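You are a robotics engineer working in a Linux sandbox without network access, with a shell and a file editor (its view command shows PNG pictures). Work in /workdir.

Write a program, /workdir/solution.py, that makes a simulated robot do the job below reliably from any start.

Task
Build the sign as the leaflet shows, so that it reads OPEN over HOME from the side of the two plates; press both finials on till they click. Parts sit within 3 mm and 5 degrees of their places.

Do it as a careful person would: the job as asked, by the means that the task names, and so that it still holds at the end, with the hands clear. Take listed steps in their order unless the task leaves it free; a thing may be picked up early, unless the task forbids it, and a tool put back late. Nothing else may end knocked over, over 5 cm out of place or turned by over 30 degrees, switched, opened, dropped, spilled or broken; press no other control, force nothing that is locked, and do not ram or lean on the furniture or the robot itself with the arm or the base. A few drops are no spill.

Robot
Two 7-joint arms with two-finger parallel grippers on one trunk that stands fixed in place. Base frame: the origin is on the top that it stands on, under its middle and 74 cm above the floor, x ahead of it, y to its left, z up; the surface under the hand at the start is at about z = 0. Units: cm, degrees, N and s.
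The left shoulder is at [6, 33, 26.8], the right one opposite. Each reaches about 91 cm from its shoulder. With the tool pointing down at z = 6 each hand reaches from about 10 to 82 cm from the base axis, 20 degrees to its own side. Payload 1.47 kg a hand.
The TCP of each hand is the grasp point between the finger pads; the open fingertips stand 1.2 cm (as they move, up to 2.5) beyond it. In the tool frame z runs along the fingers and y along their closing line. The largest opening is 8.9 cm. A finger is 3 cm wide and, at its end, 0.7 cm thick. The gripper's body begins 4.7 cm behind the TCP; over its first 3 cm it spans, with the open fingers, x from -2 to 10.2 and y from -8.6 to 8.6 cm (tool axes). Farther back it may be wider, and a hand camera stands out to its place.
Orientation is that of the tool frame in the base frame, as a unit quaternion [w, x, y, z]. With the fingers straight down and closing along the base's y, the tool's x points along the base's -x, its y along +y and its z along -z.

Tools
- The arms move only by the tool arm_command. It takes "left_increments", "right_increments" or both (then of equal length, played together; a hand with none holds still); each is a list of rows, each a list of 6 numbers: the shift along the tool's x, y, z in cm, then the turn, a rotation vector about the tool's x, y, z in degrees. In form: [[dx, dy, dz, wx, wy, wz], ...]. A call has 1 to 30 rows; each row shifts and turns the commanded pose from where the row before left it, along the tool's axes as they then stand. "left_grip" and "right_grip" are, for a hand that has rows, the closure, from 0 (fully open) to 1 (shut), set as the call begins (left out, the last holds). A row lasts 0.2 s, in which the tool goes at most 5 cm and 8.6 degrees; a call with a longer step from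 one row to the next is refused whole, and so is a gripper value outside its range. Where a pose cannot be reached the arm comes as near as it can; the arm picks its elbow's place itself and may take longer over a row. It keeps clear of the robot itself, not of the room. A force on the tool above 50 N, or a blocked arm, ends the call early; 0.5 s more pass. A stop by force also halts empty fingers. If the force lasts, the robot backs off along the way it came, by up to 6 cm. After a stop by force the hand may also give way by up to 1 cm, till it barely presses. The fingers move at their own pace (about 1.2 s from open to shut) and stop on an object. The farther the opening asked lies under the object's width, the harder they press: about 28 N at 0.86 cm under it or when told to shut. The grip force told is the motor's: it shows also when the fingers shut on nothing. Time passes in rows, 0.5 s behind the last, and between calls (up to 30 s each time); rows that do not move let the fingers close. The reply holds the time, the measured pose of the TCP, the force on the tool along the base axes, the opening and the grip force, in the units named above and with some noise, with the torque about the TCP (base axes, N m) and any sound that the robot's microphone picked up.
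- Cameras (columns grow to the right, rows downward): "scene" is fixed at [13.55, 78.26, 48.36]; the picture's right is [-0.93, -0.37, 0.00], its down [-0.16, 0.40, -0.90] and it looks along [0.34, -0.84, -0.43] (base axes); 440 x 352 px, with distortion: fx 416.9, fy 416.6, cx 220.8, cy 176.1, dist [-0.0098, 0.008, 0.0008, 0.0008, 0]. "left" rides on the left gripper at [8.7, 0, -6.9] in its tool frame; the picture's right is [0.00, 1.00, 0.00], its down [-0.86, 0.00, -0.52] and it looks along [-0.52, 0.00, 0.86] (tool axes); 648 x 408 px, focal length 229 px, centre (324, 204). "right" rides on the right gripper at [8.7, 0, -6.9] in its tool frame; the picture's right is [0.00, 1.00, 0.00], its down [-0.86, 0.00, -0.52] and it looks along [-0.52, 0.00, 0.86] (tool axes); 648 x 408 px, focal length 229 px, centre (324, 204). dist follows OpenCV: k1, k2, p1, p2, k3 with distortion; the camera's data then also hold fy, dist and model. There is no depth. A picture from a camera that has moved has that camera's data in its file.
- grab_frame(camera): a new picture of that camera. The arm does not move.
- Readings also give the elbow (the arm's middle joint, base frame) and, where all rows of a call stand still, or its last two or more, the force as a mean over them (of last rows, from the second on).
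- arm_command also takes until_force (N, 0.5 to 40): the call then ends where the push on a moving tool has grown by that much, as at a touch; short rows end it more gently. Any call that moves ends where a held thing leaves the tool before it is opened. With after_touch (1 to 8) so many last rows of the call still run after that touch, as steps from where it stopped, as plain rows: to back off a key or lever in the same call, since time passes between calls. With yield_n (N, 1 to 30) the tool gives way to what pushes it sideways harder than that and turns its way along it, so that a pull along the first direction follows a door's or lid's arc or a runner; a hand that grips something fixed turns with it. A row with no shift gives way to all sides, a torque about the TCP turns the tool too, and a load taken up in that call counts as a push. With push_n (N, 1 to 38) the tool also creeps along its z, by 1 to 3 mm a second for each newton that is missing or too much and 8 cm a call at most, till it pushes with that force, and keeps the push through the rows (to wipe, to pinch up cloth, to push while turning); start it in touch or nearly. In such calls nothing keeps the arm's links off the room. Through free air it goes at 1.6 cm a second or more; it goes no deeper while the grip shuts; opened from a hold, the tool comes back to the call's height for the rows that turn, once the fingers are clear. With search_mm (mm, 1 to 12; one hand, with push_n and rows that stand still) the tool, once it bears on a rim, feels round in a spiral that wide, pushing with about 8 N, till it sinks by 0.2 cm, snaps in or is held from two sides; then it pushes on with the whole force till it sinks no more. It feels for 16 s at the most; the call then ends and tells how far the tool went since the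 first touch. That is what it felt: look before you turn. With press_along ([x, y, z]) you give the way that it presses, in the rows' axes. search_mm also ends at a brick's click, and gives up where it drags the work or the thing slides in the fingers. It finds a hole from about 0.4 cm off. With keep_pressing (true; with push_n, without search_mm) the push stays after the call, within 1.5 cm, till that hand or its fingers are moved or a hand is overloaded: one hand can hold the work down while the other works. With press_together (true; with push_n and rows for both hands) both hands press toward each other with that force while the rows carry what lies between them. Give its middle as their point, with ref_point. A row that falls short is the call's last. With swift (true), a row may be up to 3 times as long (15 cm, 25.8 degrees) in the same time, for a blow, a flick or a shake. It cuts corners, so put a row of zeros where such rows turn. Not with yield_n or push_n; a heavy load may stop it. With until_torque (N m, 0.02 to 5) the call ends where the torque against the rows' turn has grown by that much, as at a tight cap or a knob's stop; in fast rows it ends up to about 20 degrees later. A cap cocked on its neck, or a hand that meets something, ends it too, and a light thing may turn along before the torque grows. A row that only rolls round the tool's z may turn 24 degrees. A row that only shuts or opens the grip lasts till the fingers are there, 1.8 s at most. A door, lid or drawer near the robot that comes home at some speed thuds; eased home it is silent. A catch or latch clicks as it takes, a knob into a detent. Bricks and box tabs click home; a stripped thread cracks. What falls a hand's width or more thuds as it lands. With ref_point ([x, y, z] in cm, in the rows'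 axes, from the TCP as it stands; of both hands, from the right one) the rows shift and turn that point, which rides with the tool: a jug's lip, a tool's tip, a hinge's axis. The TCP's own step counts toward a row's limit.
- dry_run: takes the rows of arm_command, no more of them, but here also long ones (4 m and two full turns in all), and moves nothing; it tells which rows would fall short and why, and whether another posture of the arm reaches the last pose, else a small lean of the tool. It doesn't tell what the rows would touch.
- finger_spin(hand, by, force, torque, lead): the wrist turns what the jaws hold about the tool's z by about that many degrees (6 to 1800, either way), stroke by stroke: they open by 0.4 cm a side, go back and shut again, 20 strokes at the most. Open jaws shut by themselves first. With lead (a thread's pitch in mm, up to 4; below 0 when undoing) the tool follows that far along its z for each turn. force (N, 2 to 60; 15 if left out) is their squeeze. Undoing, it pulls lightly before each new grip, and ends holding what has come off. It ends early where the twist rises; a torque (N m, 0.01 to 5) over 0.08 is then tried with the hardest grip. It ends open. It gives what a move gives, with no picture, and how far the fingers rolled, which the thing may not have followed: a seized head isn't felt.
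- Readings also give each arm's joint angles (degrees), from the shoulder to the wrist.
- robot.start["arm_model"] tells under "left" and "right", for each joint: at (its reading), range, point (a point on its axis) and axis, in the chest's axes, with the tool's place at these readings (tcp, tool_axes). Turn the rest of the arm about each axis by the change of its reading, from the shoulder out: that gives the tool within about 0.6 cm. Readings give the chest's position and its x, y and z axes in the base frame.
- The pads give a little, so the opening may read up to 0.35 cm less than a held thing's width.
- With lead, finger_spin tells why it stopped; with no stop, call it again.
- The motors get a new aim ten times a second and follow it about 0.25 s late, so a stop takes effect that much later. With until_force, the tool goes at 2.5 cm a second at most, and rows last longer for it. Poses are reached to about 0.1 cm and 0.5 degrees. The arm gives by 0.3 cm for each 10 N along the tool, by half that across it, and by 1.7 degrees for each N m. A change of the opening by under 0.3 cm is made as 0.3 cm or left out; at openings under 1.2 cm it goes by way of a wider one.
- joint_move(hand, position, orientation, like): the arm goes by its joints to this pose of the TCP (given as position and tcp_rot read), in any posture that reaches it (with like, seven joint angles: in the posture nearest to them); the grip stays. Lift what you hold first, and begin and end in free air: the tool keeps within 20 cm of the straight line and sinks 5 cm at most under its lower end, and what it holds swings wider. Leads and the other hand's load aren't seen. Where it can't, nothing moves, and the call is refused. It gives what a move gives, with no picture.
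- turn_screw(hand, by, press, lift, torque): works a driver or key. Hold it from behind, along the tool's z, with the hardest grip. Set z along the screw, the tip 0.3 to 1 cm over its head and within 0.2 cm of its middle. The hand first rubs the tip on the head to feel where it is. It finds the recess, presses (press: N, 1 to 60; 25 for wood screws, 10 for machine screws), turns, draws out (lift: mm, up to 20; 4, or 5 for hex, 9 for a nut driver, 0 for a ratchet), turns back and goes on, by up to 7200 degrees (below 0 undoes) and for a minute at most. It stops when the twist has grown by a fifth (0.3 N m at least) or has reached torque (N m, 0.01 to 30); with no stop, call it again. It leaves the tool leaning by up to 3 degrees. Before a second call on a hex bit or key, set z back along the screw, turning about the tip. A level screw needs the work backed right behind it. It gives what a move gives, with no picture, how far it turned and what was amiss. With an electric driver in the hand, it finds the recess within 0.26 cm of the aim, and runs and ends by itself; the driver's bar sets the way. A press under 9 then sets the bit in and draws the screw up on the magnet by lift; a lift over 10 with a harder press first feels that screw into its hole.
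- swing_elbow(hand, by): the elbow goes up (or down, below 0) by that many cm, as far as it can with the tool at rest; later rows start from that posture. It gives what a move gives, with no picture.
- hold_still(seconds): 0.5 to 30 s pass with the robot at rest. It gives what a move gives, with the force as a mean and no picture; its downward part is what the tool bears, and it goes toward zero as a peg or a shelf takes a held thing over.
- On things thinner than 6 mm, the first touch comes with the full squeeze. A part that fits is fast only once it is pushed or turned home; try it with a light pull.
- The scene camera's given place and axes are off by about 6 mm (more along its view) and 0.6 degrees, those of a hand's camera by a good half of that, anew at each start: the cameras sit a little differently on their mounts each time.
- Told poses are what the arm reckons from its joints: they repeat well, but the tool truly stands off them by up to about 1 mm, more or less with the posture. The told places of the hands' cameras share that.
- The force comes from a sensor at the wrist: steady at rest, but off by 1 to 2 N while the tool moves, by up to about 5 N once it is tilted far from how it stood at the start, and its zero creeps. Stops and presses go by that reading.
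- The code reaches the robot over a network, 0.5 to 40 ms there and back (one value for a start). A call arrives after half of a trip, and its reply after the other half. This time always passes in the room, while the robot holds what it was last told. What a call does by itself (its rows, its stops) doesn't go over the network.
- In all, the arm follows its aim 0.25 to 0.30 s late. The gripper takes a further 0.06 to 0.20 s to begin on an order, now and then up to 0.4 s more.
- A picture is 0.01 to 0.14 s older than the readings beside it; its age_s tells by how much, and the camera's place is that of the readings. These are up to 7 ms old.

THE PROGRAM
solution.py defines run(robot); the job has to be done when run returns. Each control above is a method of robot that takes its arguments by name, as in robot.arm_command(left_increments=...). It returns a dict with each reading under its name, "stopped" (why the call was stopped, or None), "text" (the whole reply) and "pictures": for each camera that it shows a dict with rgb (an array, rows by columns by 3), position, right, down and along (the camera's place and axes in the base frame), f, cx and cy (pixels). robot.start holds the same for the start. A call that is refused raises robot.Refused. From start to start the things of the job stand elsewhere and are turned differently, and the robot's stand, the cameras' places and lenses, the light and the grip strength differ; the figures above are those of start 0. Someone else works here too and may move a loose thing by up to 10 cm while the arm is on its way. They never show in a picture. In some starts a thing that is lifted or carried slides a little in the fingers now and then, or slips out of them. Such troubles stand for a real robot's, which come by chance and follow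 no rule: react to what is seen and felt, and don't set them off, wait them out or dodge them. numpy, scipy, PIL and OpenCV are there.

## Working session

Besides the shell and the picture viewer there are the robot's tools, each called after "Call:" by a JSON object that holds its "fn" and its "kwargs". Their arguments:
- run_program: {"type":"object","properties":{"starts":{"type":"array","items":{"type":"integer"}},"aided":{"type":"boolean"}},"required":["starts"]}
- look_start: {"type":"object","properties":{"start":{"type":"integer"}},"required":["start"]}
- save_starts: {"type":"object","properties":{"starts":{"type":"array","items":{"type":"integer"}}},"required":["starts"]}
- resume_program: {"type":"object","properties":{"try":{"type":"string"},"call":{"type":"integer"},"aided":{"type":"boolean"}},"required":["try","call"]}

Start 0 reads:
clock: 0.0
left_position: [37.85, 10.05, 33.36]
left_tcp_rot: [0.0, 0.0, 1.0, 0.0]
left_contact_force: [0.0, 0.0, 0.0]
left_moment: [0.0, 0.0, 0.0]
left_finger_gap: 8.88
left_grasp_force: 0.1
left_joint angles: [49.3, -17.1, -11.4, 116.7, -3.4, 80.1, -141.1]
left_elbow: [4.41, 36.5, 56.31]
right_position: [35.03, -17.59, 34.79]
right_tcp_rot: [0.0, 0.001, 1.0, -0.001]
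right_contact_force: [0.0, 0.0, 0.0]
right_moment: [0.0, 0.0, 0.0]
right_finger_gap: 8.88
right_grasp_force: 0.2
right_joint angles: [62.1, -32.7, -24.6, 123.9, -13.1, 86.6, -138.1]
right_elbow: [2.4, -44.5, 54.0]
chest position: [0.04, 0.01, 26.79]
chest axes: [[1.0, 0.0, 0.0], [0.0, 1.0, 0.0], [0.0, 0.0, 1.0]]
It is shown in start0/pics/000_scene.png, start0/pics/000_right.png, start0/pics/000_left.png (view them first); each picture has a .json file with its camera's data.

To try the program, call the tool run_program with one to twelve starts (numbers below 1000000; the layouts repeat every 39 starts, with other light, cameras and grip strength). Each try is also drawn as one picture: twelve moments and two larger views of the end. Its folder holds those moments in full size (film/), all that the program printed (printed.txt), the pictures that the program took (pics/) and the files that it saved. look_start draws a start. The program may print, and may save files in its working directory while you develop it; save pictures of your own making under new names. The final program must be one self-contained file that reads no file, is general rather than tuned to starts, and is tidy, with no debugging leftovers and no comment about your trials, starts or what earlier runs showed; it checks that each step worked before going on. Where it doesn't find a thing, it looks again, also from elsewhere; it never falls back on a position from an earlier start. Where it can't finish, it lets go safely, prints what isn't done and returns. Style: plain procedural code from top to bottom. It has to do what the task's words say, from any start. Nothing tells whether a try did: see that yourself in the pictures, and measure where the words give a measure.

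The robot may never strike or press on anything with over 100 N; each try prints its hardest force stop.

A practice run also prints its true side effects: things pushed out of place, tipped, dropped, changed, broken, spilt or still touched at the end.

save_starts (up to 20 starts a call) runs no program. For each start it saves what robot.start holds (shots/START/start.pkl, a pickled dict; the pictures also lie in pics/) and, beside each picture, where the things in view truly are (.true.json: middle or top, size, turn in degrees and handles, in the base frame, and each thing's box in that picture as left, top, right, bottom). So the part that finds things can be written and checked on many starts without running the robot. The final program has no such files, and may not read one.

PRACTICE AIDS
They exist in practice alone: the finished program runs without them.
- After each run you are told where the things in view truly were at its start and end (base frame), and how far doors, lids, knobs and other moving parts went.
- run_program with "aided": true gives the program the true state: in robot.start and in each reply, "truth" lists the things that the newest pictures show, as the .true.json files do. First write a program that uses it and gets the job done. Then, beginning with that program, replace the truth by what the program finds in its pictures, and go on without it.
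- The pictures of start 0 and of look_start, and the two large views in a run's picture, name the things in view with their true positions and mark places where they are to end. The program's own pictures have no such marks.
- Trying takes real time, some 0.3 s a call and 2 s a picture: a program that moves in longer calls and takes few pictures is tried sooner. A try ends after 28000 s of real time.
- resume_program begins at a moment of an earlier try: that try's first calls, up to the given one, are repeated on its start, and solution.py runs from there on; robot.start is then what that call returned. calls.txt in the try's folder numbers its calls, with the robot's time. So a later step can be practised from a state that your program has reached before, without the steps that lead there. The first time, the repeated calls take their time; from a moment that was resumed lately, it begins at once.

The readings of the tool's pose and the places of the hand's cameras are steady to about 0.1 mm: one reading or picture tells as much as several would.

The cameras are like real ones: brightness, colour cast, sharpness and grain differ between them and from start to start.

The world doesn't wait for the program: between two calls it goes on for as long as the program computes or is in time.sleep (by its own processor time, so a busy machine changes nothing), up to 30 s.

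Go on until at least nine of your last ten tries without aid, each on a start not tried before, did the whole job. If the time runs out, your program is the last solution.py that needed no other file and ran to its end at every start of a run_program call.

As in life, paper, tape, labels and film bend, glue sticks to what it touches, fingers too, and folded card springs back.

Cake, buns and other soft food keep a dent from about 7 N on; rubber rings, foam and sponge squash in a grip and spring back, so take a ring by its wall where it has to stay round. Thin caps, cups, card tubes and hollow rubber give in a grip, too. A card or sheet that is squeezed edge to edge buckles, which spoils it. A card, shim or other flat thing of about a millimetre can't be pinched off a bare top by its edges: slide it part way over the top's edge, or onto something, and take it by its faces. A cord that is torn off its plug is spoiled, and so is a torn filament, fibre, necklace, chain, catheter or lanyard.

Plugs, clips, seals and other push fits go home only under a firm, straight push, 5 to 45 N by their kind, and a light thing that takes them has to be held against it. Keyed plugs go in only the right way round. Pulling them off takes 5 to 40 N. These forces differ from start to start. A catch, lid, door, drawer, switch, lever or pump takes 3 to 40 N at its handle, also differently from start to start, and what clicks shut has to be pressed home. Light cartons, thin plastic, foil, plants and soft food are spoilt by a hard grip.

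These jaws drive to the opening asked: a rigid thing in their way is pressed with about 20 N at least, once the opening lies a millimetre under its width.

```bash
cd /workdir; ls -laR . | head -50; cat start0/pics/*.json; nproc; free -g; python3 -c "import cv2,scipy,numpy,sys;print(cv2.__version__,scipy.__version__,numpy.__version__,sys.version)"
```

```text
.:
total 16
drwxr-xr-x  4 agent agent 4096 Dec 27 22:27 .
drwxr-xr-x 22 root  root  4096 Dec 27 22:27 ..
drwxr-xr-x  2 agent agent 4096 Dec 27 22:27 pics
drwxr-xr-x  3 agent agent 4096 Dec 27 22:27 start0

./pics:
total 8
drwxr-xr-x 2 agent agent 4096 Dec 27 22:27 .
drwxr-xr-x 4 agent agent 4096 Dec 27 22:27 ..

./start0:
total 12
drwxr-xr-x 3 agent agent 4096 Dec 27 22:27 .
drwxr-xr-x 4 agent agent 4096 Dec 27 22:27 ..
drwxr-xr-x 2 agent agent 4096 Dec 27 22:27 pics

./start0/pics:
total 980
drwxr-xr-x 2 agent agent   4096 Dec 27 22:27 .
drwxr-xr-x 3 agent agent   4096 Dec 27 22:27 ..
-rw-r--r-- 1 agent agent    188 Jan  1  1970 000_left.json
-rw-r--r-- 1 agent agent 336300 Jan  1  1970 000_left.png
-rw-r--r-- 1 agent agent    191 Jan  1  1970 000_right.json
-rw-r--r-- 1 agent agent 388198 Jan  1  1970 000_right.png
-rw-r--r-- 1 agent agent    269 Jan  1  1970 000_scene.json
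-rw-r--r-- 1 agent agent 253755 Jan  1  1970 000_scene.png
{"position": [29.22, 10.09, 40.24], "right": [-0.0011, 1.0, 0.0014], "down": [0.856, 0.0002, 0.517], "along": [0.517, 0.0017, -0.856], "f": 228.6, "cx": 324.0, "cy": 204.0, "age_s": 0.027}{"position": [26.41, -17.62, 41.66], "right": [0.0, 1.0, -0.0006], "down": [0.8558, 0.0003, 0.5172], "along": [0.5172, -0.0005, -0.8558], "f": 228.6, "cx": 324.0, "cy": 204.0, "age_s": 0.047}{"position": [13.55, 78.26, 48.36], "right": [-0.928, -0.3727, 0.0], "down": [-0.1603, 0.399, -0.9028], "along": [0.3365, -0.8378, -0.43], "f": 416.9, "cx": 220.8, "cy": 176.1, "fy": 416.6, "dist": [-0.0098, 0.008, 0.0008, 0.0008, 0], "model": "radial", "age_s": 0.017}2
               total        used        free      shared  buff/cache   available
Mem:               3           0           3           0           0           3
Swap:              0           0           0
4.12.0 1.16.1 2.3.5 3.13.15 (main, Aug  5 2026, 12:25:43) [GCC 15.3.0]
```

View /workdir/start0/pics/000_scene.png

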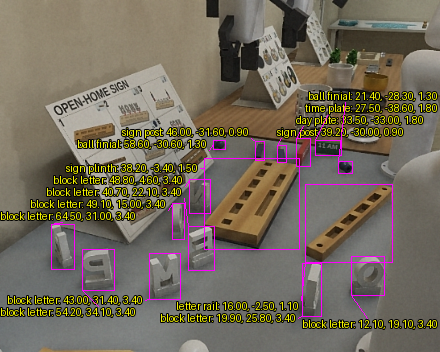

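View /workdir/start0/pics/000_left.png

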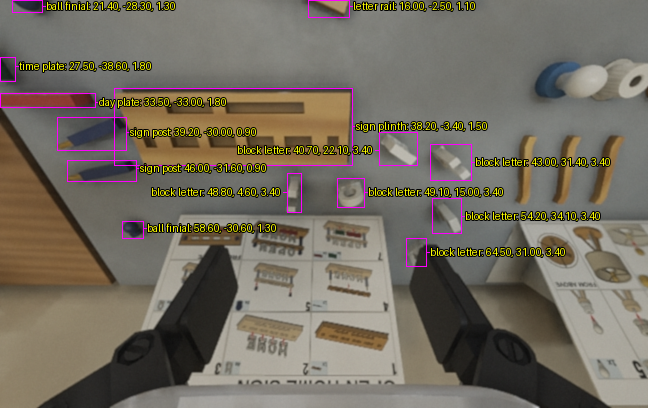

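View /workdir/start0/pics/000_right.png

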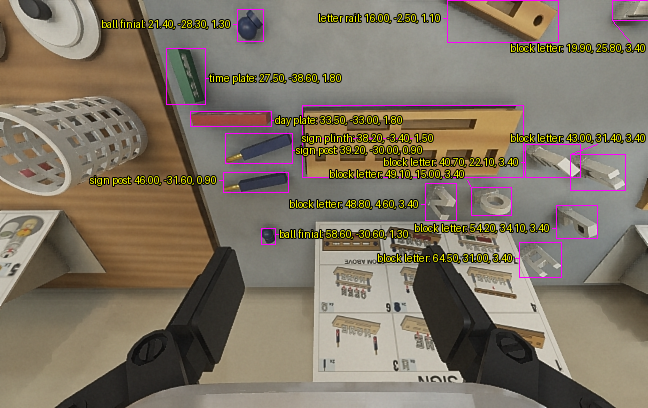

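Call:
{"fn": "save_starts", "kwargs": {"starts": [0,1,2,3,4,5,6,7,8,9,10,11,12,13,14,15,16,17,18,19]}}

```text
shots/0: start.pkl, pics/000_scene.true.json, pics/000_right.true.json, pics/000_left.true.json
shots/1: start.pkl, pics/000_scene.true.json, pics/000_right.true.json, pics/000_left.true.json
shots/2: start.pkl, pics/000_scene.true.json, pics/000_right.true.json, pics/000_left.true.json
shots/3: start.pkl, pics/000_scene.true.json, pics/000_right.true.json, pics/000_left.true.json
shots/4: start.pkl, pics/000_scene.true.json, pics/000_right.true.json, pics/000_left.true.json
shots/5: start.pkl, pics/000_scene.true.json, pics/000_right.true.json, pics/000_left.true.json
shots/6: start.pkl, pics/000_scene.true.json, pics/000_right.true.json, pics/000_left.true.json
shots/7: start.pkl, pics/000_scene.true.json, pics/000_right.true.json, pics/000_left.true.json
shots/8: start.pkl, pics/000_scene.true.json, pics/000_right.true.json, pics/000_left.true.json
shots/9: start.pkl, pics/000_scene.true.json, pics/000_right.true.json, pics/000_left.true.json
shots/10: start.pkl, pics/000_scene.true.json, pics/000_right.true.json, pics/000_left.true.json
shots/11: start.pkl, pics/000_scene.true.json, pics/000_right.true.json, pics/000_left.true.json
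shots/12: start.pkl, pics/000_scene.true.json, pics/000_right.true.json, pics/000_left.true.json
shots/13: start.pkl, pics/000_scene.true.json, pics/000_right.true.json, pics/000_left.true.json
shots/14: start.pkl, pics/000_scene.true.json, pics/000_right.true.json, pics/000_left.true.json
shots/15: start.pkl, pics/000_scene.true.json, pics/000_right.true.json, pics/000_left.true.json
shots/16: start.pkl, pics/000_scene.true.json, pics/000_right.true.json, pics/000_left.true.json
shots/17: start.pkl, pics/000_scene.true.json, pics/000_right.true.json, pics/000_left.true.json
shots/18: start.pkl, pics/000_scene.true.json, pics/000_right.true.json, pics/000_left.true.json
shots/19: start.pkl, pics/000_scene.true.json, pics/000_right.true.json, pics/000_left.true.json
```

Call:
{"fn": "look_start", "kwargs": {"start": 1}}

```text
clock: 0.0
left_position: [44.76, 11.81, 26.17]
left_tcp_rot: [0.0, -0.001, 1.0, 0.0]
left_contact_force: [0.0, 0.0, 0.0]
left_moment: [0.0, 0.0, 0.0]
left_finger_gap: 8.89
left_grasp_force: 0.1
left_joint angles: [31.5, -6.4, -2.8, 118.5, -0.3, 68.0, -151.0]
left_elbow: [7.8, 32.21, 56.5]
right_position: [42.08, -29.71, 28.07]
right_tcp_rot: [0.0, -0.001, 1.0, 0.0]
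right_contact_force: [0.0, 0.0, 0.0]
right_moment: [0.0, 0.0, 0.0]
right_finger_gap: 8.89
right_grasp_force: 0.1
right_joint angles: [65.7, -36.7, -47.5, 128.9, -26.7, 79.2, -150.1]
right_elbow: [3.5, -48.01, 52.39]
chest position: [-0.01, -0.02, 26.8]
chest axes: [[1.0, 0.0004, 0.0], [-0.0004, 1.0, 0.0], [0.0, 0.0, 1.0]]
pictures: runs/002_start1/pics/000_scene.png, runs/002_start1/pics/000_right.png, runs/002_start1/pics/000_left.png
```

```bash
cd /workdir; ls -R shots/0 runs; cat shots/0/pics/000_scene.true.json; echo; python3 -c "
import pickle
d=pickle.load(open('shots/0/start.pkl','rb'))
for k,v in d.items():
    if k=='pictures':
        for c,p in v.items(): print(c,{a:(b if a!='rgb' else b.shape) for a,b in p.items()})
    else: print(k,':',v)
"
```

```text
runs:
002_start1

runs/002_start1:
pics

runs/002_start1/pics:
000_left.json
000_left.png
000_right.json
000_right.png
000_scene.json
000_scene.png

shots/0:
pics
start.pkl

shots/0/pics:
000_left.json
000_left.png
000_left.true.json
000_right.json
000_right.png
000_right.true.json
000_scene.json
000_scene.png
000_scene.true.json
{"time_s": 0.0, "things": [{"name": "sign plinth", "centre": [38.2, -3.4, 1.5], "size": [36.0, 12.2, 3.0], "yaw": -90.0, "tilt": 0, "foot_top_z": [0.0, 3.0], "box": [204, 158, 299, 249]}, {"name": "letter rail", "centre": [16.0, -2.5, 1.1], "size": [33.6, 3.4, 2.2], "yaw": 70.0, "tilt": 0, "foot_top_z": [0.0, 2.2], "box": [305, 184, 392, 262]}, {"name": "block letter", "centre": [64.5, 31.0, 3.4], "size": [4.4, 1.8, 6.9], "yaw": -32.0, "tilt": 0, "foot_top_z": [0.0, 6.9], "box": [51, 224, 74, 269]}, {"name": "block letter", "centre": [49.1, 15.0, 3.4], "size": [4.4, 1.8, 6.9], "yaw": 109.0, "tilt": 0, "foot_top_z": [0.0, 6.9], "box": [172, 203, 184, 239]}, {"name": "block letter",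 "centre": [43.0, 31.4, 3.4], "size": [4.4, 1.8, 6.9], "yaw": 48.0, "tilt": 0, "foot_top_z": [0.0, 6.9], "box": [149, 253, 180, 299]}, {"name": "block letter", "centre": [40.7, 22.1, 3.4], "size": [4.4, 1.8, 6.9], "yaw": 58.0, "tilt": 0, "foot_top_z": [0.0, 6.9], "box": [188, 226, 214, 270]}, {"name": "block letter", "centre": [12.1, 19.1, 3.4], "size": [4.4, 1.8, 6.9], "yaw": 26.0, "tilt": 0, "foot_top_z": [0.0, 6.9], "box": [351, 256, 384, 295]}, {"name": "block letter", "centre": [54.2, 34.1, 3.4], "size": [4.4, 1.8, 6.9], "yaw": 34.0, "tilt": 0, "foot_top_z": [0.0, 6.9], "box": [82, 249, 114, 290]}, {"name": "block letter", "centre": [19.9, 25.8, 3.4], "size": [4.4, 1.8, 6.9], "yaw": -89.0, "tilt": 0, "foot_top_z": [0.0, 6.9], "box": [302, 263, 321, 316]}, {"name": "block letter", "centre": [48.8, 4.6, 3.4], "size": [4.4, 1.8, 6.9], "yaw": -7.0, "tilt": 0, "foot_top_z": [0.0, 6.9], "box": [189, 179, 210, 213]}, {"name": "sign post", "centre": [39.2, -30.0, 0.9], "size": [1.8, 1.8, 13.0], "yaw": 108.0, "tilt": 90, "foot_top_z": [0.0, 1.8], "box": [277, 145, 286, 162]}, {"name": "sign post", "centre": [46.0, -31.6, 0.9], "size": [1.8, 1.8, 13.0], "yaw": 101.0, "tilt": 90, "foot_top_z": [0.0, 1.8], "box": [255, 141, 264, 160]}, {"name": "day plate", "centre": [33.5, -33.0, 1.8], "size": [12.0, 1.6, 3.6], "yaw": -90.0, "tilt": 0, "foot_top_z": [0.0, 3.6], "box": [296, 138, 310, 166]}, {"name": "time plate", "centre": [27.5, -38.6, 1.8], "size": [7.0, 1.6, 3.6], "yaw": -177.0, "tilt": 0, "foot_top_z": [0.0, 3.6], "box": [315, 140, 341, 155]}, {"name": "ball finial", "centre": [58.6, -30.6, 1.3], "size": [2.7, 2.7, 3.4], "yaw": 13.0, "tilt": 85, "foot_top_z": [-0.2, 2.8], "box": [213, 140, 225, 149]}, {"name": "ball finial", "centre": [21.4, -28.3, 1.3], "size": [2.7, 2.7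, 3.4], "yaw": 132.0, "tilt": 85, "foot_top_z": [-0.2, 2.8], "box": [338, 161, 352, 173]}]}
stopped : None
text : clock: 0.0
left_position: [37.85, 10.05, 33.36]
left_tcp_rot: [0.0, 0.0, 1.0, 0.0]
left_contact_force: [0.0, 0.0, 0.0]
left_moment: [0.0, 0.0, 0.0]
left_finger_gap: 8.88
left_grasp_force: 0.1
left_joint angles: [49.3, -17.1, -11.4, 116.7, -3.4, 80.1, -141.1]
left_elbow: [4.41, 36.5, 56.31]
right_position: [35.03, -17.59, 34.79]
right_tcp_rot: [0.0, 0.001, 1.0, -0.001]
right_contact_force: [0.0, 0.0, 0.0]
right_moment: [0.0, 0.0, 0.0]
right_finger_gap: 8.88
right_grasp_force: 0.2
right_joint angles: [62.1, -32.7, -24.6, 123.9, -13.1, 86.6, -138.1]
right_elbow: [2.4, -44.5, 54.0]
chest position: [0.04, 0.01, 26.79]
chest axes: [[1.0, 0.0, 0.0], [0.0, 1.0, 0.0], [0.0, 0.0, 1.0]]
clock : 0.0
left_position : [37.85, 10.05, 33.36]
left_tcp_rot : [0.0, 0.0, 1.0, 0.0]
left_contact_force : [0.0, 0.0, 0.0]
left_moment : [0.0, 0.0, 0.0]
left_finger_gap : 8.88
left_grasp_force : 0.1
left_joint angles : [49.3, -17.1, -11.4, 116.7, -3.4, 80.1, -141.1]
left_elbow : [4.41, 36.5, 56.31]
right_position : [35.03, -17.59, 34.79]
right_tcp_rot : [0.0, 0.001, 1.0, -0.001]
right_contact_force : [0.0, 0.0, 0.0]
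right_moment : [0.0, 0.0, 0.0]
right_finger_gap : 8.88
right_grasp_force : 0.2
right_joint angles : [62.1, -32.7, -24.6, 123.9, -13.1, 86.6, -138.1]
right_elbow : [2.4, -44.5, 54.0]
chest position : [0.04, 0.01, 26.79]
chest axes : [[1.0, 0.0, 0.0], [0.0, 1.0, 0.0], [0.0, 0.0, 1.0]]
scene {'position': array([13.55, 78.26, 48.36]), 'right': array([-0.928 , -0.3727,  0.    ]), 'down': array([-0.1603,  0.399 , -0.9028]), 'along': array([ 0.3365, -0.8378, -0.43  ]), 'f': 416.9, 'cx': 220.8, 'cy': 176.1, 'fy': 416.6, 'dist': array([-0.0098,  0.008 ,  0.0008,  0.0008,  0.    ]), 'model': 'radial', 'age_s': 0.017, 'rgb': (352, 440, 3)}
right {'position': array([ 26.41, -17.62,  41.66]), 'right': array([ 0.e+00,  1.e+00, -6.e-04]), 'down': array([8.558e-01, 3.000e-04, 5.172e-01]), 'along': array([ 5.172e-01, -5.000e-04, -8.558e-01]), 'f': 228.6, 'cx': 324.0, 'cy': 204.0, 'age_s': 0.047, 'rgb': (408, 648, 3)}
left {'position': array([29.22, 10.09, 40.24]), 'right': array([-0.0011,  1.    ,  0.0014]), 'down': array([8.56e-01, 2.00e-04, 5.17e-01]), 'along': array([ 0.517 ,  0.0017, -0.856 ]), 'f': 228.6, 'cx': 324.0, 'cy': 204.0, 'age_s': 0.027, 'rgb': (408, 648, 3)}
arm_model : {'left': {'at': [49.28, -17.1, -11.43, 116.7, -3.42, 80.15, -141.07], 'range': [[-175.0, 175.0], [-116.0, 118.0], [-175.0, 175.0], [-3.0, 181.0], [-175.0, 175.0], [-95.0, 178.0], [-175.0, 175.0]], 'point': [[6.0, 33.0, 0.0], [6.0, 33.0, 0.0], [0.38, 39.53, 28.01], [4.38, 36.48, 29.52], [31.95, 14.8, 31.25], [31.95, 14.8, 31.25], [37.86, 10.03, 21.55]], 'axis': [[0.0, 0.0, -1.0], [0.7579, 0.6523, 0.0], [0.1918, -0.2229, -0.9558], [0.6193, 0.783, -0.0583], [-0.7664, 0.619, 0.1719], [0.6284, 0.7779, 0.0004], [0.0004, -0.0009, 1.0]], 'slides': [False, False, False, False, False, False, False], 'tcp': [37.85, 10.05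, 6.57], 'tool_axes': [[-1.0, 0.0, 0.0004], [0.0, 1.0, 0.0009], [-0.0004, 0.0009, -1.0]]}, 'right': {'at': [62.13, -32.73, -24.59, 123.88, -13.05, 86.57, -138.06], 'range': [[-175.0, 175.0], [-116.0, 118.0], [-175.0, 175.0], [-3.0, 181.0], [-175.0, 175.0], [-95.0, 178.0], [-175.0, 175.0]], 'point': [[6.0, -33.0, 0.0], [6.0, -33.0, 0.0], [-1.41, -47.01, 24.65], [2.4, -44.48, 27.23], [29.36, -22.65, 32.69], [29.36, -22.65, 32.69], [35.02, -17.58, 22.98]], 'axis': [[0.0, 0.0, 1.0], [-0.884, 0.4674, 0.0], [-0.2527, -0.478, 0.8412], [-0.6403, 0.7344, 0.225], [0.7431, 0.6664, -0.0607], [-0.6677, 0.7445, -0.0004], [-0.0004, -0.0009, -1.0]], 'slides': [False, False, False, False, False, False, False], 'tcp': [35.01, -17.59, 8.0], 'tool_axes': [[-1.0, 0.0009, 0.0004], [0.0009, 1.0, -0.0009], [-0.0004, -0.0009, -1.0]]}}
```

View /workdir/runs/002_start1/pics/000_scene.png

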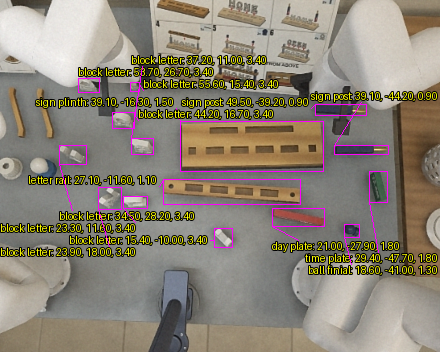

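View /workdir/runs/002_start1/pics/000_right.png

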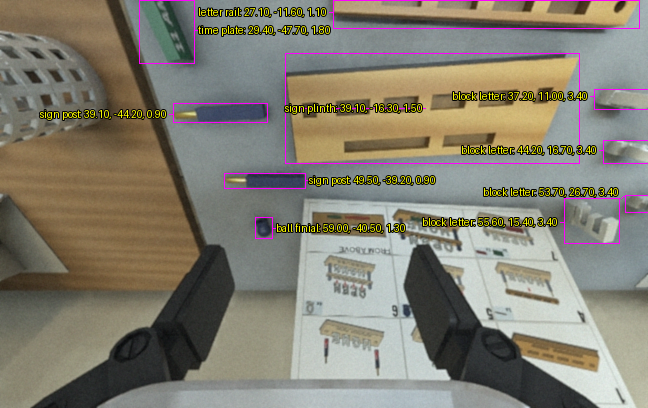

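Call:
{"fn": "save_starts", "kwargs": {"starts": [20,21,22,23,24,25,26,27,28,29,30,31,32,33,34,35,36,37,38]}}

```text
shots/20: start.pkl, pics/000_scene.true.json, pics/000_right.true.json, pics/000_left.true.json
shots/21: start.pkl, pics/000_scene.true.json, pics/000_right.true.json, pics/000_left.true.json
shots/22: start.pkl, pics/000_scene.true.json, pics/000_right.true.json, pics/000_left.true.json
shots/23: start.pkl, pics/000_scene.true.json, pics/000_right.true.json, pics/000_left.true.json
shots/24: start.pkl, pics/000_scene.true.json, pics/000_right.true.json, pics/000_left.true.json
shots/25: start.pkl, pics/000_scene.true.json, pics/000_right.true.json, pics/000_left.true.json
shots/26: start.pkl, pics/000_scene.true.json, pics/000_right.true.json, pics/000_left.true.json
shots/27: start.pkl, pics/000_scene.true.json, pics/000_right.true.json, pics/000_left.true.json
shots/28: start.pkl, pics/000_scene.true.json, pics/000_right.true.json, pics/000_left.true.json
shots/29: start.pkl, pics/000_scene.true.json, pics/000_right.true.json, pics/000_left.true.json
shots/30: start.pkl, pics/000_scene.true.json, pics/000_right.true.json, pics/000_left.true.json
shots/31: start.pkl, pics/000_scene.true.json, pics/000_right.true.json, pics/000_left.true.json
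shots/32: start.pkl, pics/000_scene.true.json, pics/000_right.true.json, pics/000_left.true.json
shots/33: start.pkl, pics/000_scene.true.json, pics/000_right.true.json, pics/000_left.true.json
shots/34: start.pkl, pics/000_scene.true.json, pics/000_right.true.json, pics/000_left.true.json
shots/35: start.pkl, pics/000_scene.true.json, pics/000_right.true.json, pics/000_left.true.json
shots/36: start.pkl, pics/000_scene.true.json, pics/000_right.true.json, pics/000_left.true.json
shots/37: start.pkl, pics/000_scene.true.json, pics/000_right.true.json, pics/000_left.true.json
shots/38: start.pkl, pics/000_scene.true.json, pics/000_right.true.json, pics/000_left.true.json
```

```bash
cd /workdir; mkdir -p dev view; cat > dev/mont.py <<'E'
import pickle,cv2,numpy as np,sys
ims=[]
for s in range(20):
    d=pickle.load(open(f'shots/{s}/start.pkl','rb'))
    im=d['pictures']['scene']['rgb'][:,:,::-1].copy()
    print(s,im.shape,d['pictures']['scene']['position'],d['pictures']['scene']['f'],d['pictures']['left']['f'],d['pictures']['left']['rgb'].shape,d['left_position'],d['right_position'],d['chest position'],d['left_tcp_rot'])
    im=cv2.resize(im,(440,352))
    cv2.putText(im,str(s),(5,20),0,0.7,(0,0,255),2)
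    ims.append(im)
cv2.imwrite('view/m.png',np.vstack([np.hstack(ims[i*4:i*4+4]) for i in range(5)]))
E
python3 dev/mont.py
```

```text
0 (352, 440, 3) [13.55 78.26 48.36] 416.9 228.6 (408, 648, 3) [37.85, 10.05, 33.36] [35.03, -17.59, 34.79] [0.04, 0.01, 26.79] [0.0, 0.0, 1.0, 0.0]
1 (352, 440, 3) [  7.51 -10.14 109.14] 441.6 228.6 (408, 648, 3) [44.76, 11.81, 26.17] [42.08, -29.71, 28.07] [-0.01, -0.02, 26.8] [0.0, -0.001, 1.0, 0.0]
2 (352, 440, 3) [ 12.03 -18.28 106.69] 410.1 228.6 (408, 648, 3) [34.09, 19.3, 34.9] [43.82, -14.87, 24.54] [0.01, -0.0, 26.8] [0.0, -0.001, 1.0, -0.001]
3 (352, 440, 3) [ -9.26   2.5  108.58] 449.1 228.6 (408, 648, 3) [38.73, 25.36, 31.37] [38.43, -7.55, 31.78] [0.01, 0.01, 26.8] [0.001, -0.001, 1.0, -0.001]
4 (352, 440, 3) [ -3.37  -8.52 107.3 ] 420.7 228.6 (408, 648, 3) [36.99, 12.83, 30.59] [40.82, -21.73, 27.54] [-0.01, -0.0, 26.79] [0.0, 0.0, 1.0, 0.0]
5 (352, 440, 3) [ -4.46   0.5  110.22] 355.7 228.6 (408, 648, 3) [42.84, 17.52, 29.52] [44.64, -12.12, 25.49] [0.0, 0.01, 26.8] [-0.001, 0.0, 1.0, 0.001]
6 (352, 440, 3) [  4.69   6.75 110.95] 320.8 228.6 (408, 648, 3) [38.09, 8.99, 30.78] [33.0, -21.15, 35.55] [0.0, -0.01, 26.78] [0.0, -0.001, 1.0, 0.001]
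7 (352, 440, 3) [ -3.41 -95.3   37.4 ] 385.7 228.6 (408, 648, 3) [38.48, 7.38, 35.41] [42.03, -19.33, 25.6] [-0.01, 0.01, 26.79] [0.0, -0.001, 1.0, 0.0]
8 (352, 440, 3) [-21.95 -40.78  92.08] 385.8 228.6 (408, 648, 3) [44.88, 32.13, 27.2] [43.34, -32.93, 27.19] [0.0, 0.0, 26.81] [0.0, 0.0, 1.0, 0.0]
9 (352, 440, 3) [  6.17 -74.99  70.  ] 459.8 228.6 (408, 648, 3) [36.95, 12.89, 33.54] [37.08, -12.63, 30.11] [-0.01, 0.0, 26.78] [-0.001, 0.001, 1.0, 0.0]
10 (352, 440, 3) [ -1.39  11.77 116.45] 279.6 228.6 (408, 648, 3) [49.16, 10.84, 27.89] [36.86, -27.91, 30.35] [-0.02, -0.0, 26.8] [0.0, -0.001, 1.0, 0.0]
11 (352, 440, 3) [  8.25  -6.34 103.11] 421.5 228.6 (408, 648, 3) [48.28, 9.25, 28.12] [49.05, -33.98, 25.12] [0.01, 0.01, 26.81] [0.0, 0.001, 1.0, 0.0]
12 (352, 440, 3) [  4.86  25.75 106.21] 365.7 228.6 (408, 648, 3) [42.62, 25.3, 30.45] [42.61, -18.01, 31.16] [-0.01, 0.02, 26.81] [0.0, -0.001, 1.0, 0.0]
13 (352, 440, 3) [  7.26 -15.26 111.61] 398.0 228.6 (408, 648, 3) [38.08, 9.18, 33.09] [38.04, -26.48, 34.74] [-0.01, -0.01, 26.81] [0.0, 0.0, 1.0, 0.0]
14 (352, 440, 3) [  7.76  -6.69 113.76] 431.2 228.6 (408, 648, 3) [38.09, 9.08, 34.46] [40.97, -34.26, 30.3] [0.01, 0.01, 26.79] [0.0, 0.0, 1.0, 0.0]
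15 (352, 440, 3) [10.47 84.36 38.48] 455.4 228.6 (408, 648, 3) [40.65, 22.08, 26.75] [44.9, -11.38, 27.01] [-0.01, -0.0, 26.8] [0.001, 0.0, 1.0, 0.0]
16 (352, 440, 3) [ 9.17 86.15 56.87] 431.6 228.6 (408, 648, 3) [35.03, 17.47, 34.08] [37.77, -10.33, 29.45] [0.0, 0.0, 26.79] [0.0, 0.0, 1.0, 0.0]
17 (352, 440, 3) [ -8.35  39.56 146.1 ] 459.8 228.6 (408, 648, 3) [40.55, 22.3, 26.45] [36.9, -12.96, 32.48] [-0.0, 0.0, 26.8] [0.0, 0.0, 1.0, 0.0]
18 (352, 440, 3) [  1.86 -19.3  105.44] 430.8 228.6 (408, 648, 3) [35.95, 15.42, 32.58] [41.31, -20.89, 29.67] [0.0, -0.01, 26.8] [-0.001, 0.001, 1.0, 0.0]
19 (352, 440, 3) [ -7.4    1.8  106.38] 386.0 228.6 (408, 648, 3) [46.33, -0.97, 26.94] [35.07, -39.92, 34.76] [-0.0, 0.01, 26.8] [0.0, -0.001, 1.0, -0.001]
```

View /workdir/view/m.png

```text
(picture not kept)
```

```bash
cd /workdir; cat > dev/truth.py <<'E'
import json,glob
def truth(s):
    out={}
    for c in ('scene','left','right'):
        for t in json.load(open(f'/workdir/shots/{s}/pics/000_{c}.true.json'))['things']:
            out[(t['name'],tuple(t['centre']))]=t
    return list(out.values())
if __name__=='__main__':
    for s in range(39):
        T=truth(s)
        print(s,len(T),' | '.join(f"{t['name'].split()[-1][:4] if 'plate' not in t['name'] else t['name'][:3]} {t['centre'][0]:.0f},{t['centre'][1]:.0f},{t['yaw']:.0f}" for t in sorted(T,key=lambda t:t['name'][::-1])))
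    print({(t['name'],tuple(t['size']),t['tilt'],t['centre'][2]) for s in range(39) for t in truth(s)})
    print({k for s in range(39) for t in truth(s) for k in t})
E
python3 dev/truth.py
```

```text
0 16 tim 28,-39,-177 | day 34,-33,-90 | plin 38,-3,-90 | fini 59,-31,13 | fini 21,-28,132 | rail 16,-2,70 | lett 64,31,-32 | lett 49,15,109 | lett 43,31,48 | lett 41,22,58 | lett 12,19,26 | lett 54,34,34 | lett 20,26,-89 | lett 49,5,-7 | post 39,-30,108 | post 46,-32,101
1 16 tim 29,-48,12 | day 21,-28,81 | plin 39,-16,93 | fini 19,-41,-111 | fini 59,-40,-172 | rail 27,-12,-92 | lett 15,-10,47 | lett 44,17,83 | lett 34,28,-112 | lett 56,15,-157 | lett 54,27,86 | lett 23,12,-84 | lett 37,11,81 | lett 24,18,-32 | post 39,-44,93 | post 50,-39,89
2 16 tim 27,-11,162 | day 35,-28,115 | plin 40,6,-92 | fini 65,-24,151 | fini 14,-22,25 | rail 15,7,-74 | lett 43,32,-102 | lett 24,30,10 | lett 30,44,-20 | lett 28,2,-127 | lett 26,22,-115 | lett 51,35,-106 | lett 23,40,46 | lett 51,12,-97 | post 52,-20,96 | post 42,-24,87
3 16 tim 45,1,126 | day 52,-32,-143 | plin 32,1,-89 | fini 47,-23,-178 | fini 21,-24,-34 | rail 16,-4,105 | lett 14,24,106 | lett 21,21,-82 | lett 48,41,109 | lett 44,13,-19 | lett 26,27,-57 | lett 47,29,167 | lett 24,41,23 | lett 40,35,100 | post 32,-28,78 | post 40,-27,82
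4 16 tim 26,-29,64 | day 34,-35,86 | plin 39,-2,-89 | fini 49,-15,122 | fini 62,-38,122 | rail 13,-8,93 | lett 50,-7,175 | lett 31,34,42 | lett 23,5,-48 | lett 14,15,-113 | lett 51,9,-91 | lett 32,20,41 | lett 21,36,-139 | lett 28,-11,-16 | post 39,-33,92 | post 50,-34,104
5 16 tim 22,-10,-44 | day 9,-19,85 | plin 34,-2,-94 | fini 47,-39,-18 | fini 49,-33,-135 | rail 46,-10,-92 | lett 44,14,-102 | lett 55,31,-67 | lett 39,22,142 | lett 20,18,-105 | lett 8,5,113 | lett 18,5,-176 | lett 34,33,105 | lett 20,27,17 | post 27,-34,99 | post 33,-34,86
6 16 tim 14,-16,-120 | day 20,-15,-95 | plin 38,-11,-94 | fini 54,-49,77 | fini 52,-24,-142 | rail 27,-13,-90 | lett 24,8,-159 | lett 50,29,-145 | lett 27,24,32 | lett 50,-2,-170 | lett 52,-12,-96 | lett 59,13,44 | lett 13,-8,65 | lett 17,19,146 | post 28,-43,53 | post 47,-40,64
7 16 tim 19,-40,-169 | day 34,-37,96 | plin 40,-11,-92 | fini 57,-37,-112 | fini 51,-22,106 | rail 21,-9,-90 | lett 30,17,0 | lett 38,19,-32 | lett 27,11,139 | lett 51,11,-92 | lett 27,26,75 | lett 47,22,-71 | lett 67,15,-160 | leaf 64,-11,-88 | post 40,-38,90 | post 47,-38,79
8 16 tim 11,-17,170 | day 30,-30,-96 | plin 44,0,-100 | fini 65,-33,-126 | fini 24,-22,-128 | rail 24,-1,-91 | lett 20,35,-74 | lett 20,48,-127 | lett 34,24,130 | lett 8,24,-74 | lett 24,28,-12 | lett 36,38,-116 | lett 46,30,8 | lett 46,38,-62 | post 42,-28,97 | post 51,-28,85
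9 16 tim 17,-28,150 | day 24,-22,-176 | plin 39,-3,-92 | fini 61,-33,-156 | fini 56,-33,-18 | rail 17,6,71 | lett 38,20,141 | lett 41,37,52 | lett 60,26,39 | lett 38,28,-152 | lett 49,23,70 | lett 45,30,-6 | lett 32,27,12 | lett 51,-1,-85 | post 34,-31,91 | post 44,-31,119
10 16 tim 22,-11,46 | day 22,-34,143 | plin 39,-11,-86 | fini 59,-36,-138 | fini 66,-38,-39 | rail 28,-8,-90 | lett 51,-15,15 | lett 6,19,-126 | lett 28,14,62 | lett 12,-2,-4 | lett 50,9,-80 | lett 34,32,43 | lett 63,22,123 | lett 37,17,-40 | post 40,-38,77 | post 49,-39,70
11 16 tim 32,-37,45 | day 52,-42,69 | plin 39,-13,-90 | fini 50,-20,60 | fini 22,-39,65 | rail 24,-18,-94 | lett 16,18,104 | lett 51,20,-148 | lett 33,12,-171 | lett 50,4,164 | lett 39,12,-112 | lett 29,26,124 | lett 48,11,-82 | lett 43,20,57 | post 40,-41,97 | post 45,-44,90
12 16 tim 40,-29,-180 | day 18,-10,-68 | plin 37,-3,-89 | fini 21,-26,57 | fini 52,-38,-158 | rail 26,-5,-90 | lett 47,28,-150 | lett 26,21,176 | lett 41,28,-74 | lett 38,21,-102 | lett 19,26,65 | lett 32,29,56 | lett 48,8,-104 | lett 15,19,138 | post 51,-26,102 | post 46,-30,90
13 16 tim 51,-19,96 | day 21,-20,111 | plin 39,-13,-90 | fini 27,-47,-116 | fini 26,-38,99 | rail 27,-8,-90 | lett 49,-12,-130 | lett 18,6,-15 | lett 36,12,-94 | lett 50,9,103 | lett 42,18,39 | lett 16,-9,155 | lett 50,18,96 | lett 34,21,-22 | post 39,-42,89 | post 53,-42,100
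14 16 tim 13,-14,-22 | plin 38,-16,-90 | fini 35,-41,-124 | fini 50,-28,-15 | rail 27,-20,-91 | lett 54,20,-35 | lett 46,23,-82 | lett 32,11,-121 | lett 20,17,-145 | lett 49,-9,109 | lett 39,10,-46 | lett 22,3,28 | lett 20,27,-39 | leaf 64,-12,-89 | post 40,-44,90 | post 55,-42,109
15 16 tim 51,-21,115 | day 26,-21,127 | plin 41,-4,-89 | fini 62,-33,-56 | fini 51,-35,149 | rail 18,-10,-94 | lett 21,32,-28 | lett 50,36,-39 | lett 39,35,59 | lett 55,30,-158 | lett 48,23,-79 | lett 25,17,-74 | lett 52,10,-102 | lett 42,21,-14 | post 35,-31,96 | post 43,-38,81
16 16 tim 27,-32,135 | day 32,-24,-10 | plin 38,-1,-91 | fini 49,-14,-41 | fini 65,-36,11 | rail 25,2,-83 | lett 13,1,-91 | lett 27,24,-70 | lett 23,39,122 | lett 27,30,-155 | lett 39,31,52 | lett 50,24,35 | lett 50,30,-38 | leaf 64,-9,-94 | post 40,-34,90 | post 48,-33,68
17 16 tim 24,-36,175 | day 11,-5,55 | plin 38,-5,-88 | fini 50,0,149 | fini 65,-36,61 | rail 27,-6,-89 | lett 66,25,-107 | lett 50,10,-85 | lett 43,20,-46 | lett 32,33,-14 | lett 39,37,97 | lett 47,30,-53 | lett 32,18,91 | lett 19,9,-105 | post 50,-25,90 | post 40,-32,81
18 16 tim 27,-11,-147 | day 20,-36,4 | plin 39,-3,-90 | fini 52,-32,104 | fini 50,-26,-46 | rail 17,-16,95 | lett 11,21,-76 | lett 26,-3,-90 | lett 26,9,-6 | lett 29,17,-162 | lett 51,26,100 | lett 29,26,-106 | lett 49,1,-96 | lett 39,33,59 | post 36,-30,86 | post 43,-33,107
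19 16 day 32,-49,-143 | plin 37,-25,-93 | fini 51,-41,112 | fini 48,-31,-120 | rail 21,-28,84 | lett 28,2,119 | lett 35,-1,-164 | lett 14,17,-179 | lett 10,11,31 | lett 41,21,4 | lett 48,4,-169 | lett 10,-6,127 | lett 18,-6,-169 | leaf 65,-20,-89 | post 42,-53,90 | post 50,-52,97
20 16 tim 30,-57,-122 | day 8,-60,26 | plin 40,-33,-88 | fini 51,-34,162 | fini 23,-60,-173 | rail 20,-32,-73 | lett 51,-26,-137 | lett 27,-11,108 | lett 29,9,-163 | lett 45,-10,86 | lett 39,-10,102 | lett 13,-12,-139 | lett 60,-1,45 | lett 36,2,-2 | post 51,-57,84 | post 44,-64,80
21 16 tim 22,-70,-74 | day 27,-53,-117 | plin 39,-43,-90 | fini 28,-69,27 | fini 49,-45,55 | rail 16,-58,94 | lett 50,-19,12 | lett 39,-22,4 | lett 11,-3,-78 | lett 26,-17,-145 | lett 12,-20,62 | lett 19,-9,-57 | lett 61,-15,-127 | lett 44,-13,164 | post 41,-70,94 | post 49,-73,91
22 16 tim 41,-60,-125 | day 7,-66,118 | plin 30,-41,-90 | fini 15,-78,-122 | fini 41,-53,58 | rail 17,-40,-99 | lett 28,-10,55 | lett 40,-4,-84 | lett 41,-18,-95 | lett 3,-8,163 | lett 21,-17,154 | lett 17,-10,70 | lett 3,-48,-162 | lett 33,-16,-132 | post 41,-74,101 | post 26,-72,65
23 16 tim 15,-11,-28 | day 17,-27,-97 | plin 36,2,-89 | fini 37,-23,72 | fini 53,-29,179 | rail 25,6,-88 | lett 46,16,-74 | lett 41,28,-115 | lett 19,13,26 | lett 1,24,-162 | lett 49,25,-63 | lett 42,38,-113 | lett 10,0,154 | lett 32,36,-40 | post 25,-24,63 | post 45,-24,87
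24 16 tim 14,8,-174 | day 62,-26,46 | plin 36,3,-89 | fini 48,-30,-77 | fini 44,-20,153 | rail 22,0,-93 | lett 14,49,13 | lett 7,17,57 | lett 49,37,-80 | lett 37,25,-173 | lett 38,36,-68 | lett 24,21,31 | lett 20,32,-92 | lett 16,24,125 | post 24,-25,108 | post 36,-25,109
25 16 tim 50,-33,-85 | day 51,-53,-115 | plin 38,-14,-90 | fini 22,-37,37 | fini 60,-47,49 | rail 16,0,86 | lett 26,-16,-112 | lett 24,29,164 | lett 28,22,-175 | lett 40,28,-69 | lett 52,-9,94 | lett 52,2,-107 | lett 9,23,114 | lett 43,12,36 | post 34,-41,55 | post 43,-43,93
26 16 tim 26,-34,-148 | day 16,-22,119 | plin 38,-4,-90 | fini 29,-27,165 | fini 54,-37,157 | rail 26,-3,-90 | lett 38,19,-64 | lett 21,41,-40 | lett 52,16,-85 | lett 35,36,180 | lett 62,24,163 | lett 31,20,-25 | lett 18,-3,95 | lett 43,28,-29 | post 39,-32,109 | post 48,-28,93
27 16 bulb 31,46,-90 | tim 65,-34,36 | plin 39,-2,-86 | fini 19,-11,-170 | fini 46,-27,-141 | rail 25,-0,-89 | lett 51,16,92 | lett 37,34,-41 | lett 24,32,-39 | lett 50,0,108 | lett 34,19,162 | lett 24,24,138 | lett 40,25,80 | lett 46,31,122 | post 40,-34,90 | post 53,-34,87
28 16 tim 50,-42,99 | day 14,-57,105 | plin 37,-36,-92 | fini 27,-55,97 | fini 33,-60,-43 | rail 25,-34,-91 | lett 32,-3,104 | lett 24,-9,-59 | lett 13,-13,-62 | lett 37,-7,79 | lett 38,4,-123 | lett 46,-5,11 | lett 17,-22,-71 | lett 50,-14,38 | post 41,-65,86 | post 56,-59,78
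29 16 day 55,-37,-74 | plin 38,4,89 | fini 58,-25,130 | fini 48,-10,161 | rail 26,-6,-85 | lett 44,31,-38 | lett 29,37,-164 | lett 36,34,83 | lett 59,31,-91 | lett 51,12,-75 | lett 29,28,-56 | lett 23,37,-86 | lett 49,2,-117 | leaf 65,2,-90 | post 39,-23,98 | post 46,-26,74
30 16 tim 19,-15,-65 | day 34,-32,-164 | plin 42,-6,97 | fini 65,-42,176 | fini 48,-29,157 | rail 25,-19,90 | lett 19,8,96 | lett 34,21,139 | lett 58,19,-83 | lett 54,21,-84 | lett 5,21,-172 | lett 35,29,-32 | lett 25,5,39 | lett 30,15,-173 | post 34,-44,83 | post 47,-42,68
31 16 tim 51,-27,-98 | day 21,-41,78 | plin 37,-3,-88 | fini 21,-26,70 | fini 49,0,35 | rail 26,-4,-89 | lett 38,21,-87 | lett 54,41,-170 | lett 17,24,-143 | lett 18,7,-171 | lett 45,20,162 | lett 50,27,112 | lett 16,-3,-104 | lett 11,8,-51 | post 40,-32,105 | post 46,-34,90
32 16 tim 18,-12,98 | day 25,-35,-179 | plin 38,-5,-93 | fini 26,-26,179 | fini 50,-10,-157 | rail 25,1,-88 | lett 29,29,-176 | lett 50,24,91 | lett 26,36,145 | lett 36,37,130 | lett 51,16,-42 | lett 43,18,-25 | lett 8,17,-76 | lett 40,24,-157 | post 52,-27,99 | post 44,-33,97
33 16 tim 20,-9,11 | day 11,-14,-78 | plin 39,-3,-90 | fini 52,-13,122 | fini 52,-20,5 | rail 29,-13,-91 | lett 51,4,-54 | lett 19,4,2 | lett 28,37,-19 | lett 29,30,173 | lett 28,20,112 | lett 41,30,63 | lett 34,35,-29 | lett 63,24,96 | post 39,-31,117 | post 50,-30,114
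34 16 tim 17,-26,-29 | day 59,-33,93 | plin 40,-4,-85 | fini 22,-36,-107 | fini 52,-34,-120 | rail 27,-3,-85 | lett 48,31,152 | lett 53,25,-123 | lett 31,29,-94 | lett 37,20,29 | lett 31,36,4 | lett 27,18,-156 | lett 20,35,85 | lett 63,27,147 | post 42,-32,94 | post 47,-31,91
35 16 tim 52,-28,100 | day 24,-22,-179 | plin 38,-8,-90 | fini 50,-20,54 | fini 61,-36,174 | rail 12,-9,84 | lett 46,27,-69 | lett 19,26,-150 | lett 26,7,43 | lett 52,-10,-26 | lett 53,3,101 | lett 20,19,-86 | lett 48,15,16 | lett 38,22,104 | post 35,-34,94 | post 40,-39,83
36 16 tim 51,-26,97 | day 19,-31,134 | plin 40,-7,-96 | fini 57,-37,-34 | fini 29,-32,-110 | rail 23,-5,99 | lett 42,19,61 | lett 50,24,3 | lett 23,36,156 | lett 52,2,70 | lett 20,25,-16 | lett 28,16,105 | lett 31,22,-41 | lett 42,33,167 | post 38,-39,114 | post 45,-38,95
37 16 tim 23,-27,72 | day 16,-18,109 | plin 38,-1,-88 | fini 29,-31,-4 | fini 35,-24,-122 | rail 26,4,-96 | lett 60,27,-133 | lett 31,25,79 | lett 17,12,166 | lett 59,39,139 | lett 19,29,-91 | lett 47,35,79 | lett 52,10,88 | lett 44,23,-165 | post 40,-34,94 | post 49,-28,84
38 16 tim 33,-31,66 | day 14,-14,137 | plin 37,-0,-90 | fini 51,-32,-169 | fini 66,-30,-108 | rail 26,-3,-90 | lett 56,26,147 | lett 20,8,65 | lett 51,12,-151 | lett 40,38,64 | lett 49,-5,15 | lett 47,30,104 | lett 19,-0,100 | lett 39,24,-142 | post 41,-29,101 | post 46,-34,90
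{('letter rail', (33.6, 3.4, 2.2), 0, 1.1), ('day plate', (12.0, 1.6, 3.6), 0, 1.8), ('sign plinth', (36.0, 12.2, 3.0), 0, 1.5), ('sign post', (1.8, 1.8, 13.0), 90, 0.9), ('sign leaflet', (42.0, 19.3, 26.5), 0, 13.3), ('time plate', (7.0, 1.6, 3.6), 0, 1.8), ('round bulb', (3.8, 3.8, 6.7), 0, 3.8), ('ball finial', (2.7, 2.7, 3.4), 85, 1.3), ('block letter', (4.4, 1.8, 6.9), 0, 3.4)}
{'tilt', 'foot_top_z', 'size', 'centre', 'name', 'yaw', 'box'}
```

```bash
cd /workdir; cat > dev/base.py <<'E'
import numpy as np, cv2, pickle, time
from scipy.spatial.transform import Rotation as Rot
ST={}
def qR(q): return Rot.from_quat([q[1],q[2],q[3],q[0]]).as_matrix()
def Rq(R):
    q=Rot.from_matrix(R).as_quat(); return [float(q[3]),float(q[0]),float(q[1]),float(q[2])]
def rz(a): return Rot.from_euler('z',a,degrees=True).as_matrix()
def ry(a): return Rot.from_euler('y',a,degrees=True).as_matrix()
def rx(a): return Rot.from_euler('x',a,degrees=True).as_matrix()
DOWN=np.diag([-1.,1,-1])
def pose(h): return np.array(ST['r'][h+'_position'],float), qR(ST['r'][h+'_tcp_rot'])
def rows_to(p0,R0,p1,R1,step=4.5,turn=8.0):
    rv=Rot.from_matrix(R0.T@R1).as_rotvec(degrees=True)
    n=max(1,int(np.ceil(max(np.linalg.norm(p1-p0)/step,np.linalg.norm(rv)/turn))))
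    rows=[];R=R0
    for i in range(n):
        rows.append([float(v) for v in list(R.T@(p1-p0)/n)+list(rv/n)])
        R=R@Rot.from_rotvec(rv/n,degrees=True).as_matrix()
    return rows
def cmd(h,rows,grip=None,**k):
    for i in range(0,len(rows),30):
        a={h+'_increments':rows[i:i+30]}
        if grip is not None: a[h+'_grip']=grip
        r=ST['robot'].arm_command(**a,**k); ST['r']=r
        if r['stopped']: print('STOP',r['stopped']); break
    return r
def move(h,p,R=None,grip=None,step=4.5,turn=8.0,**k):
    p0,R0=pose(h)
    return cmd(h,rows_to(p0,R0,np.array(p,float),R0 if R is None else R,step,turn),grip,**k)
def save(name,pic):
    pickle.dump(pic,open(name+'.pkl','wb'))
def cam_pose(cpos,target,yaw=0):
    """tool pose that puts camera at cpos looking at target (tool y horizontal)"""
    d=np.array(target,float)-cpos; d/=np.linalg.norm(d)
    az=np.degrees(np.arctan2(d[1],d[0])) if np.hypot(d[0],d[1])>1e-3 else yaw
    el=np.degrees(np.arctan2(np.hypot(d[0],d[1]),-d[2]))
    R=rz(az)@ry(-(el-31.1))@DOWN
    return np.array(cpos)-R@np.array([8.7,0,-6.9]),R
E
cat dev/base.py > solution.py; cat >> solution.py <<'E'
def run(robot):
    ST['robot']=robot; ST['r']=robot.start
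    t=time.time()
    r=move('left',[35,30,33],DOWN); print(r['text'],list(r.keys()),r['pictures'].keys(),time.time()-t)
    n=np.array([-0.82,0,0.57])
    for y in (2,-10,-22):
      for c in ([60,y,8],[66,y,18]):
        c=np.array(c,float)
        p,R=cam_pose(c+n*19,c)
        t=time.time()
        r=move('right',p,R); print(p,r['text'],time.time()-t)
    t=time.time()
    r=robot.grab_frame(camera='right'); print(r['text'],list(r.keys()),time.time()-t)
    r=robot.dry_run(right_increments=[[0,0,-50,0,0,0],[0,0,50,0,0,0]]); print(r)
E
```

```text
(no output)
```

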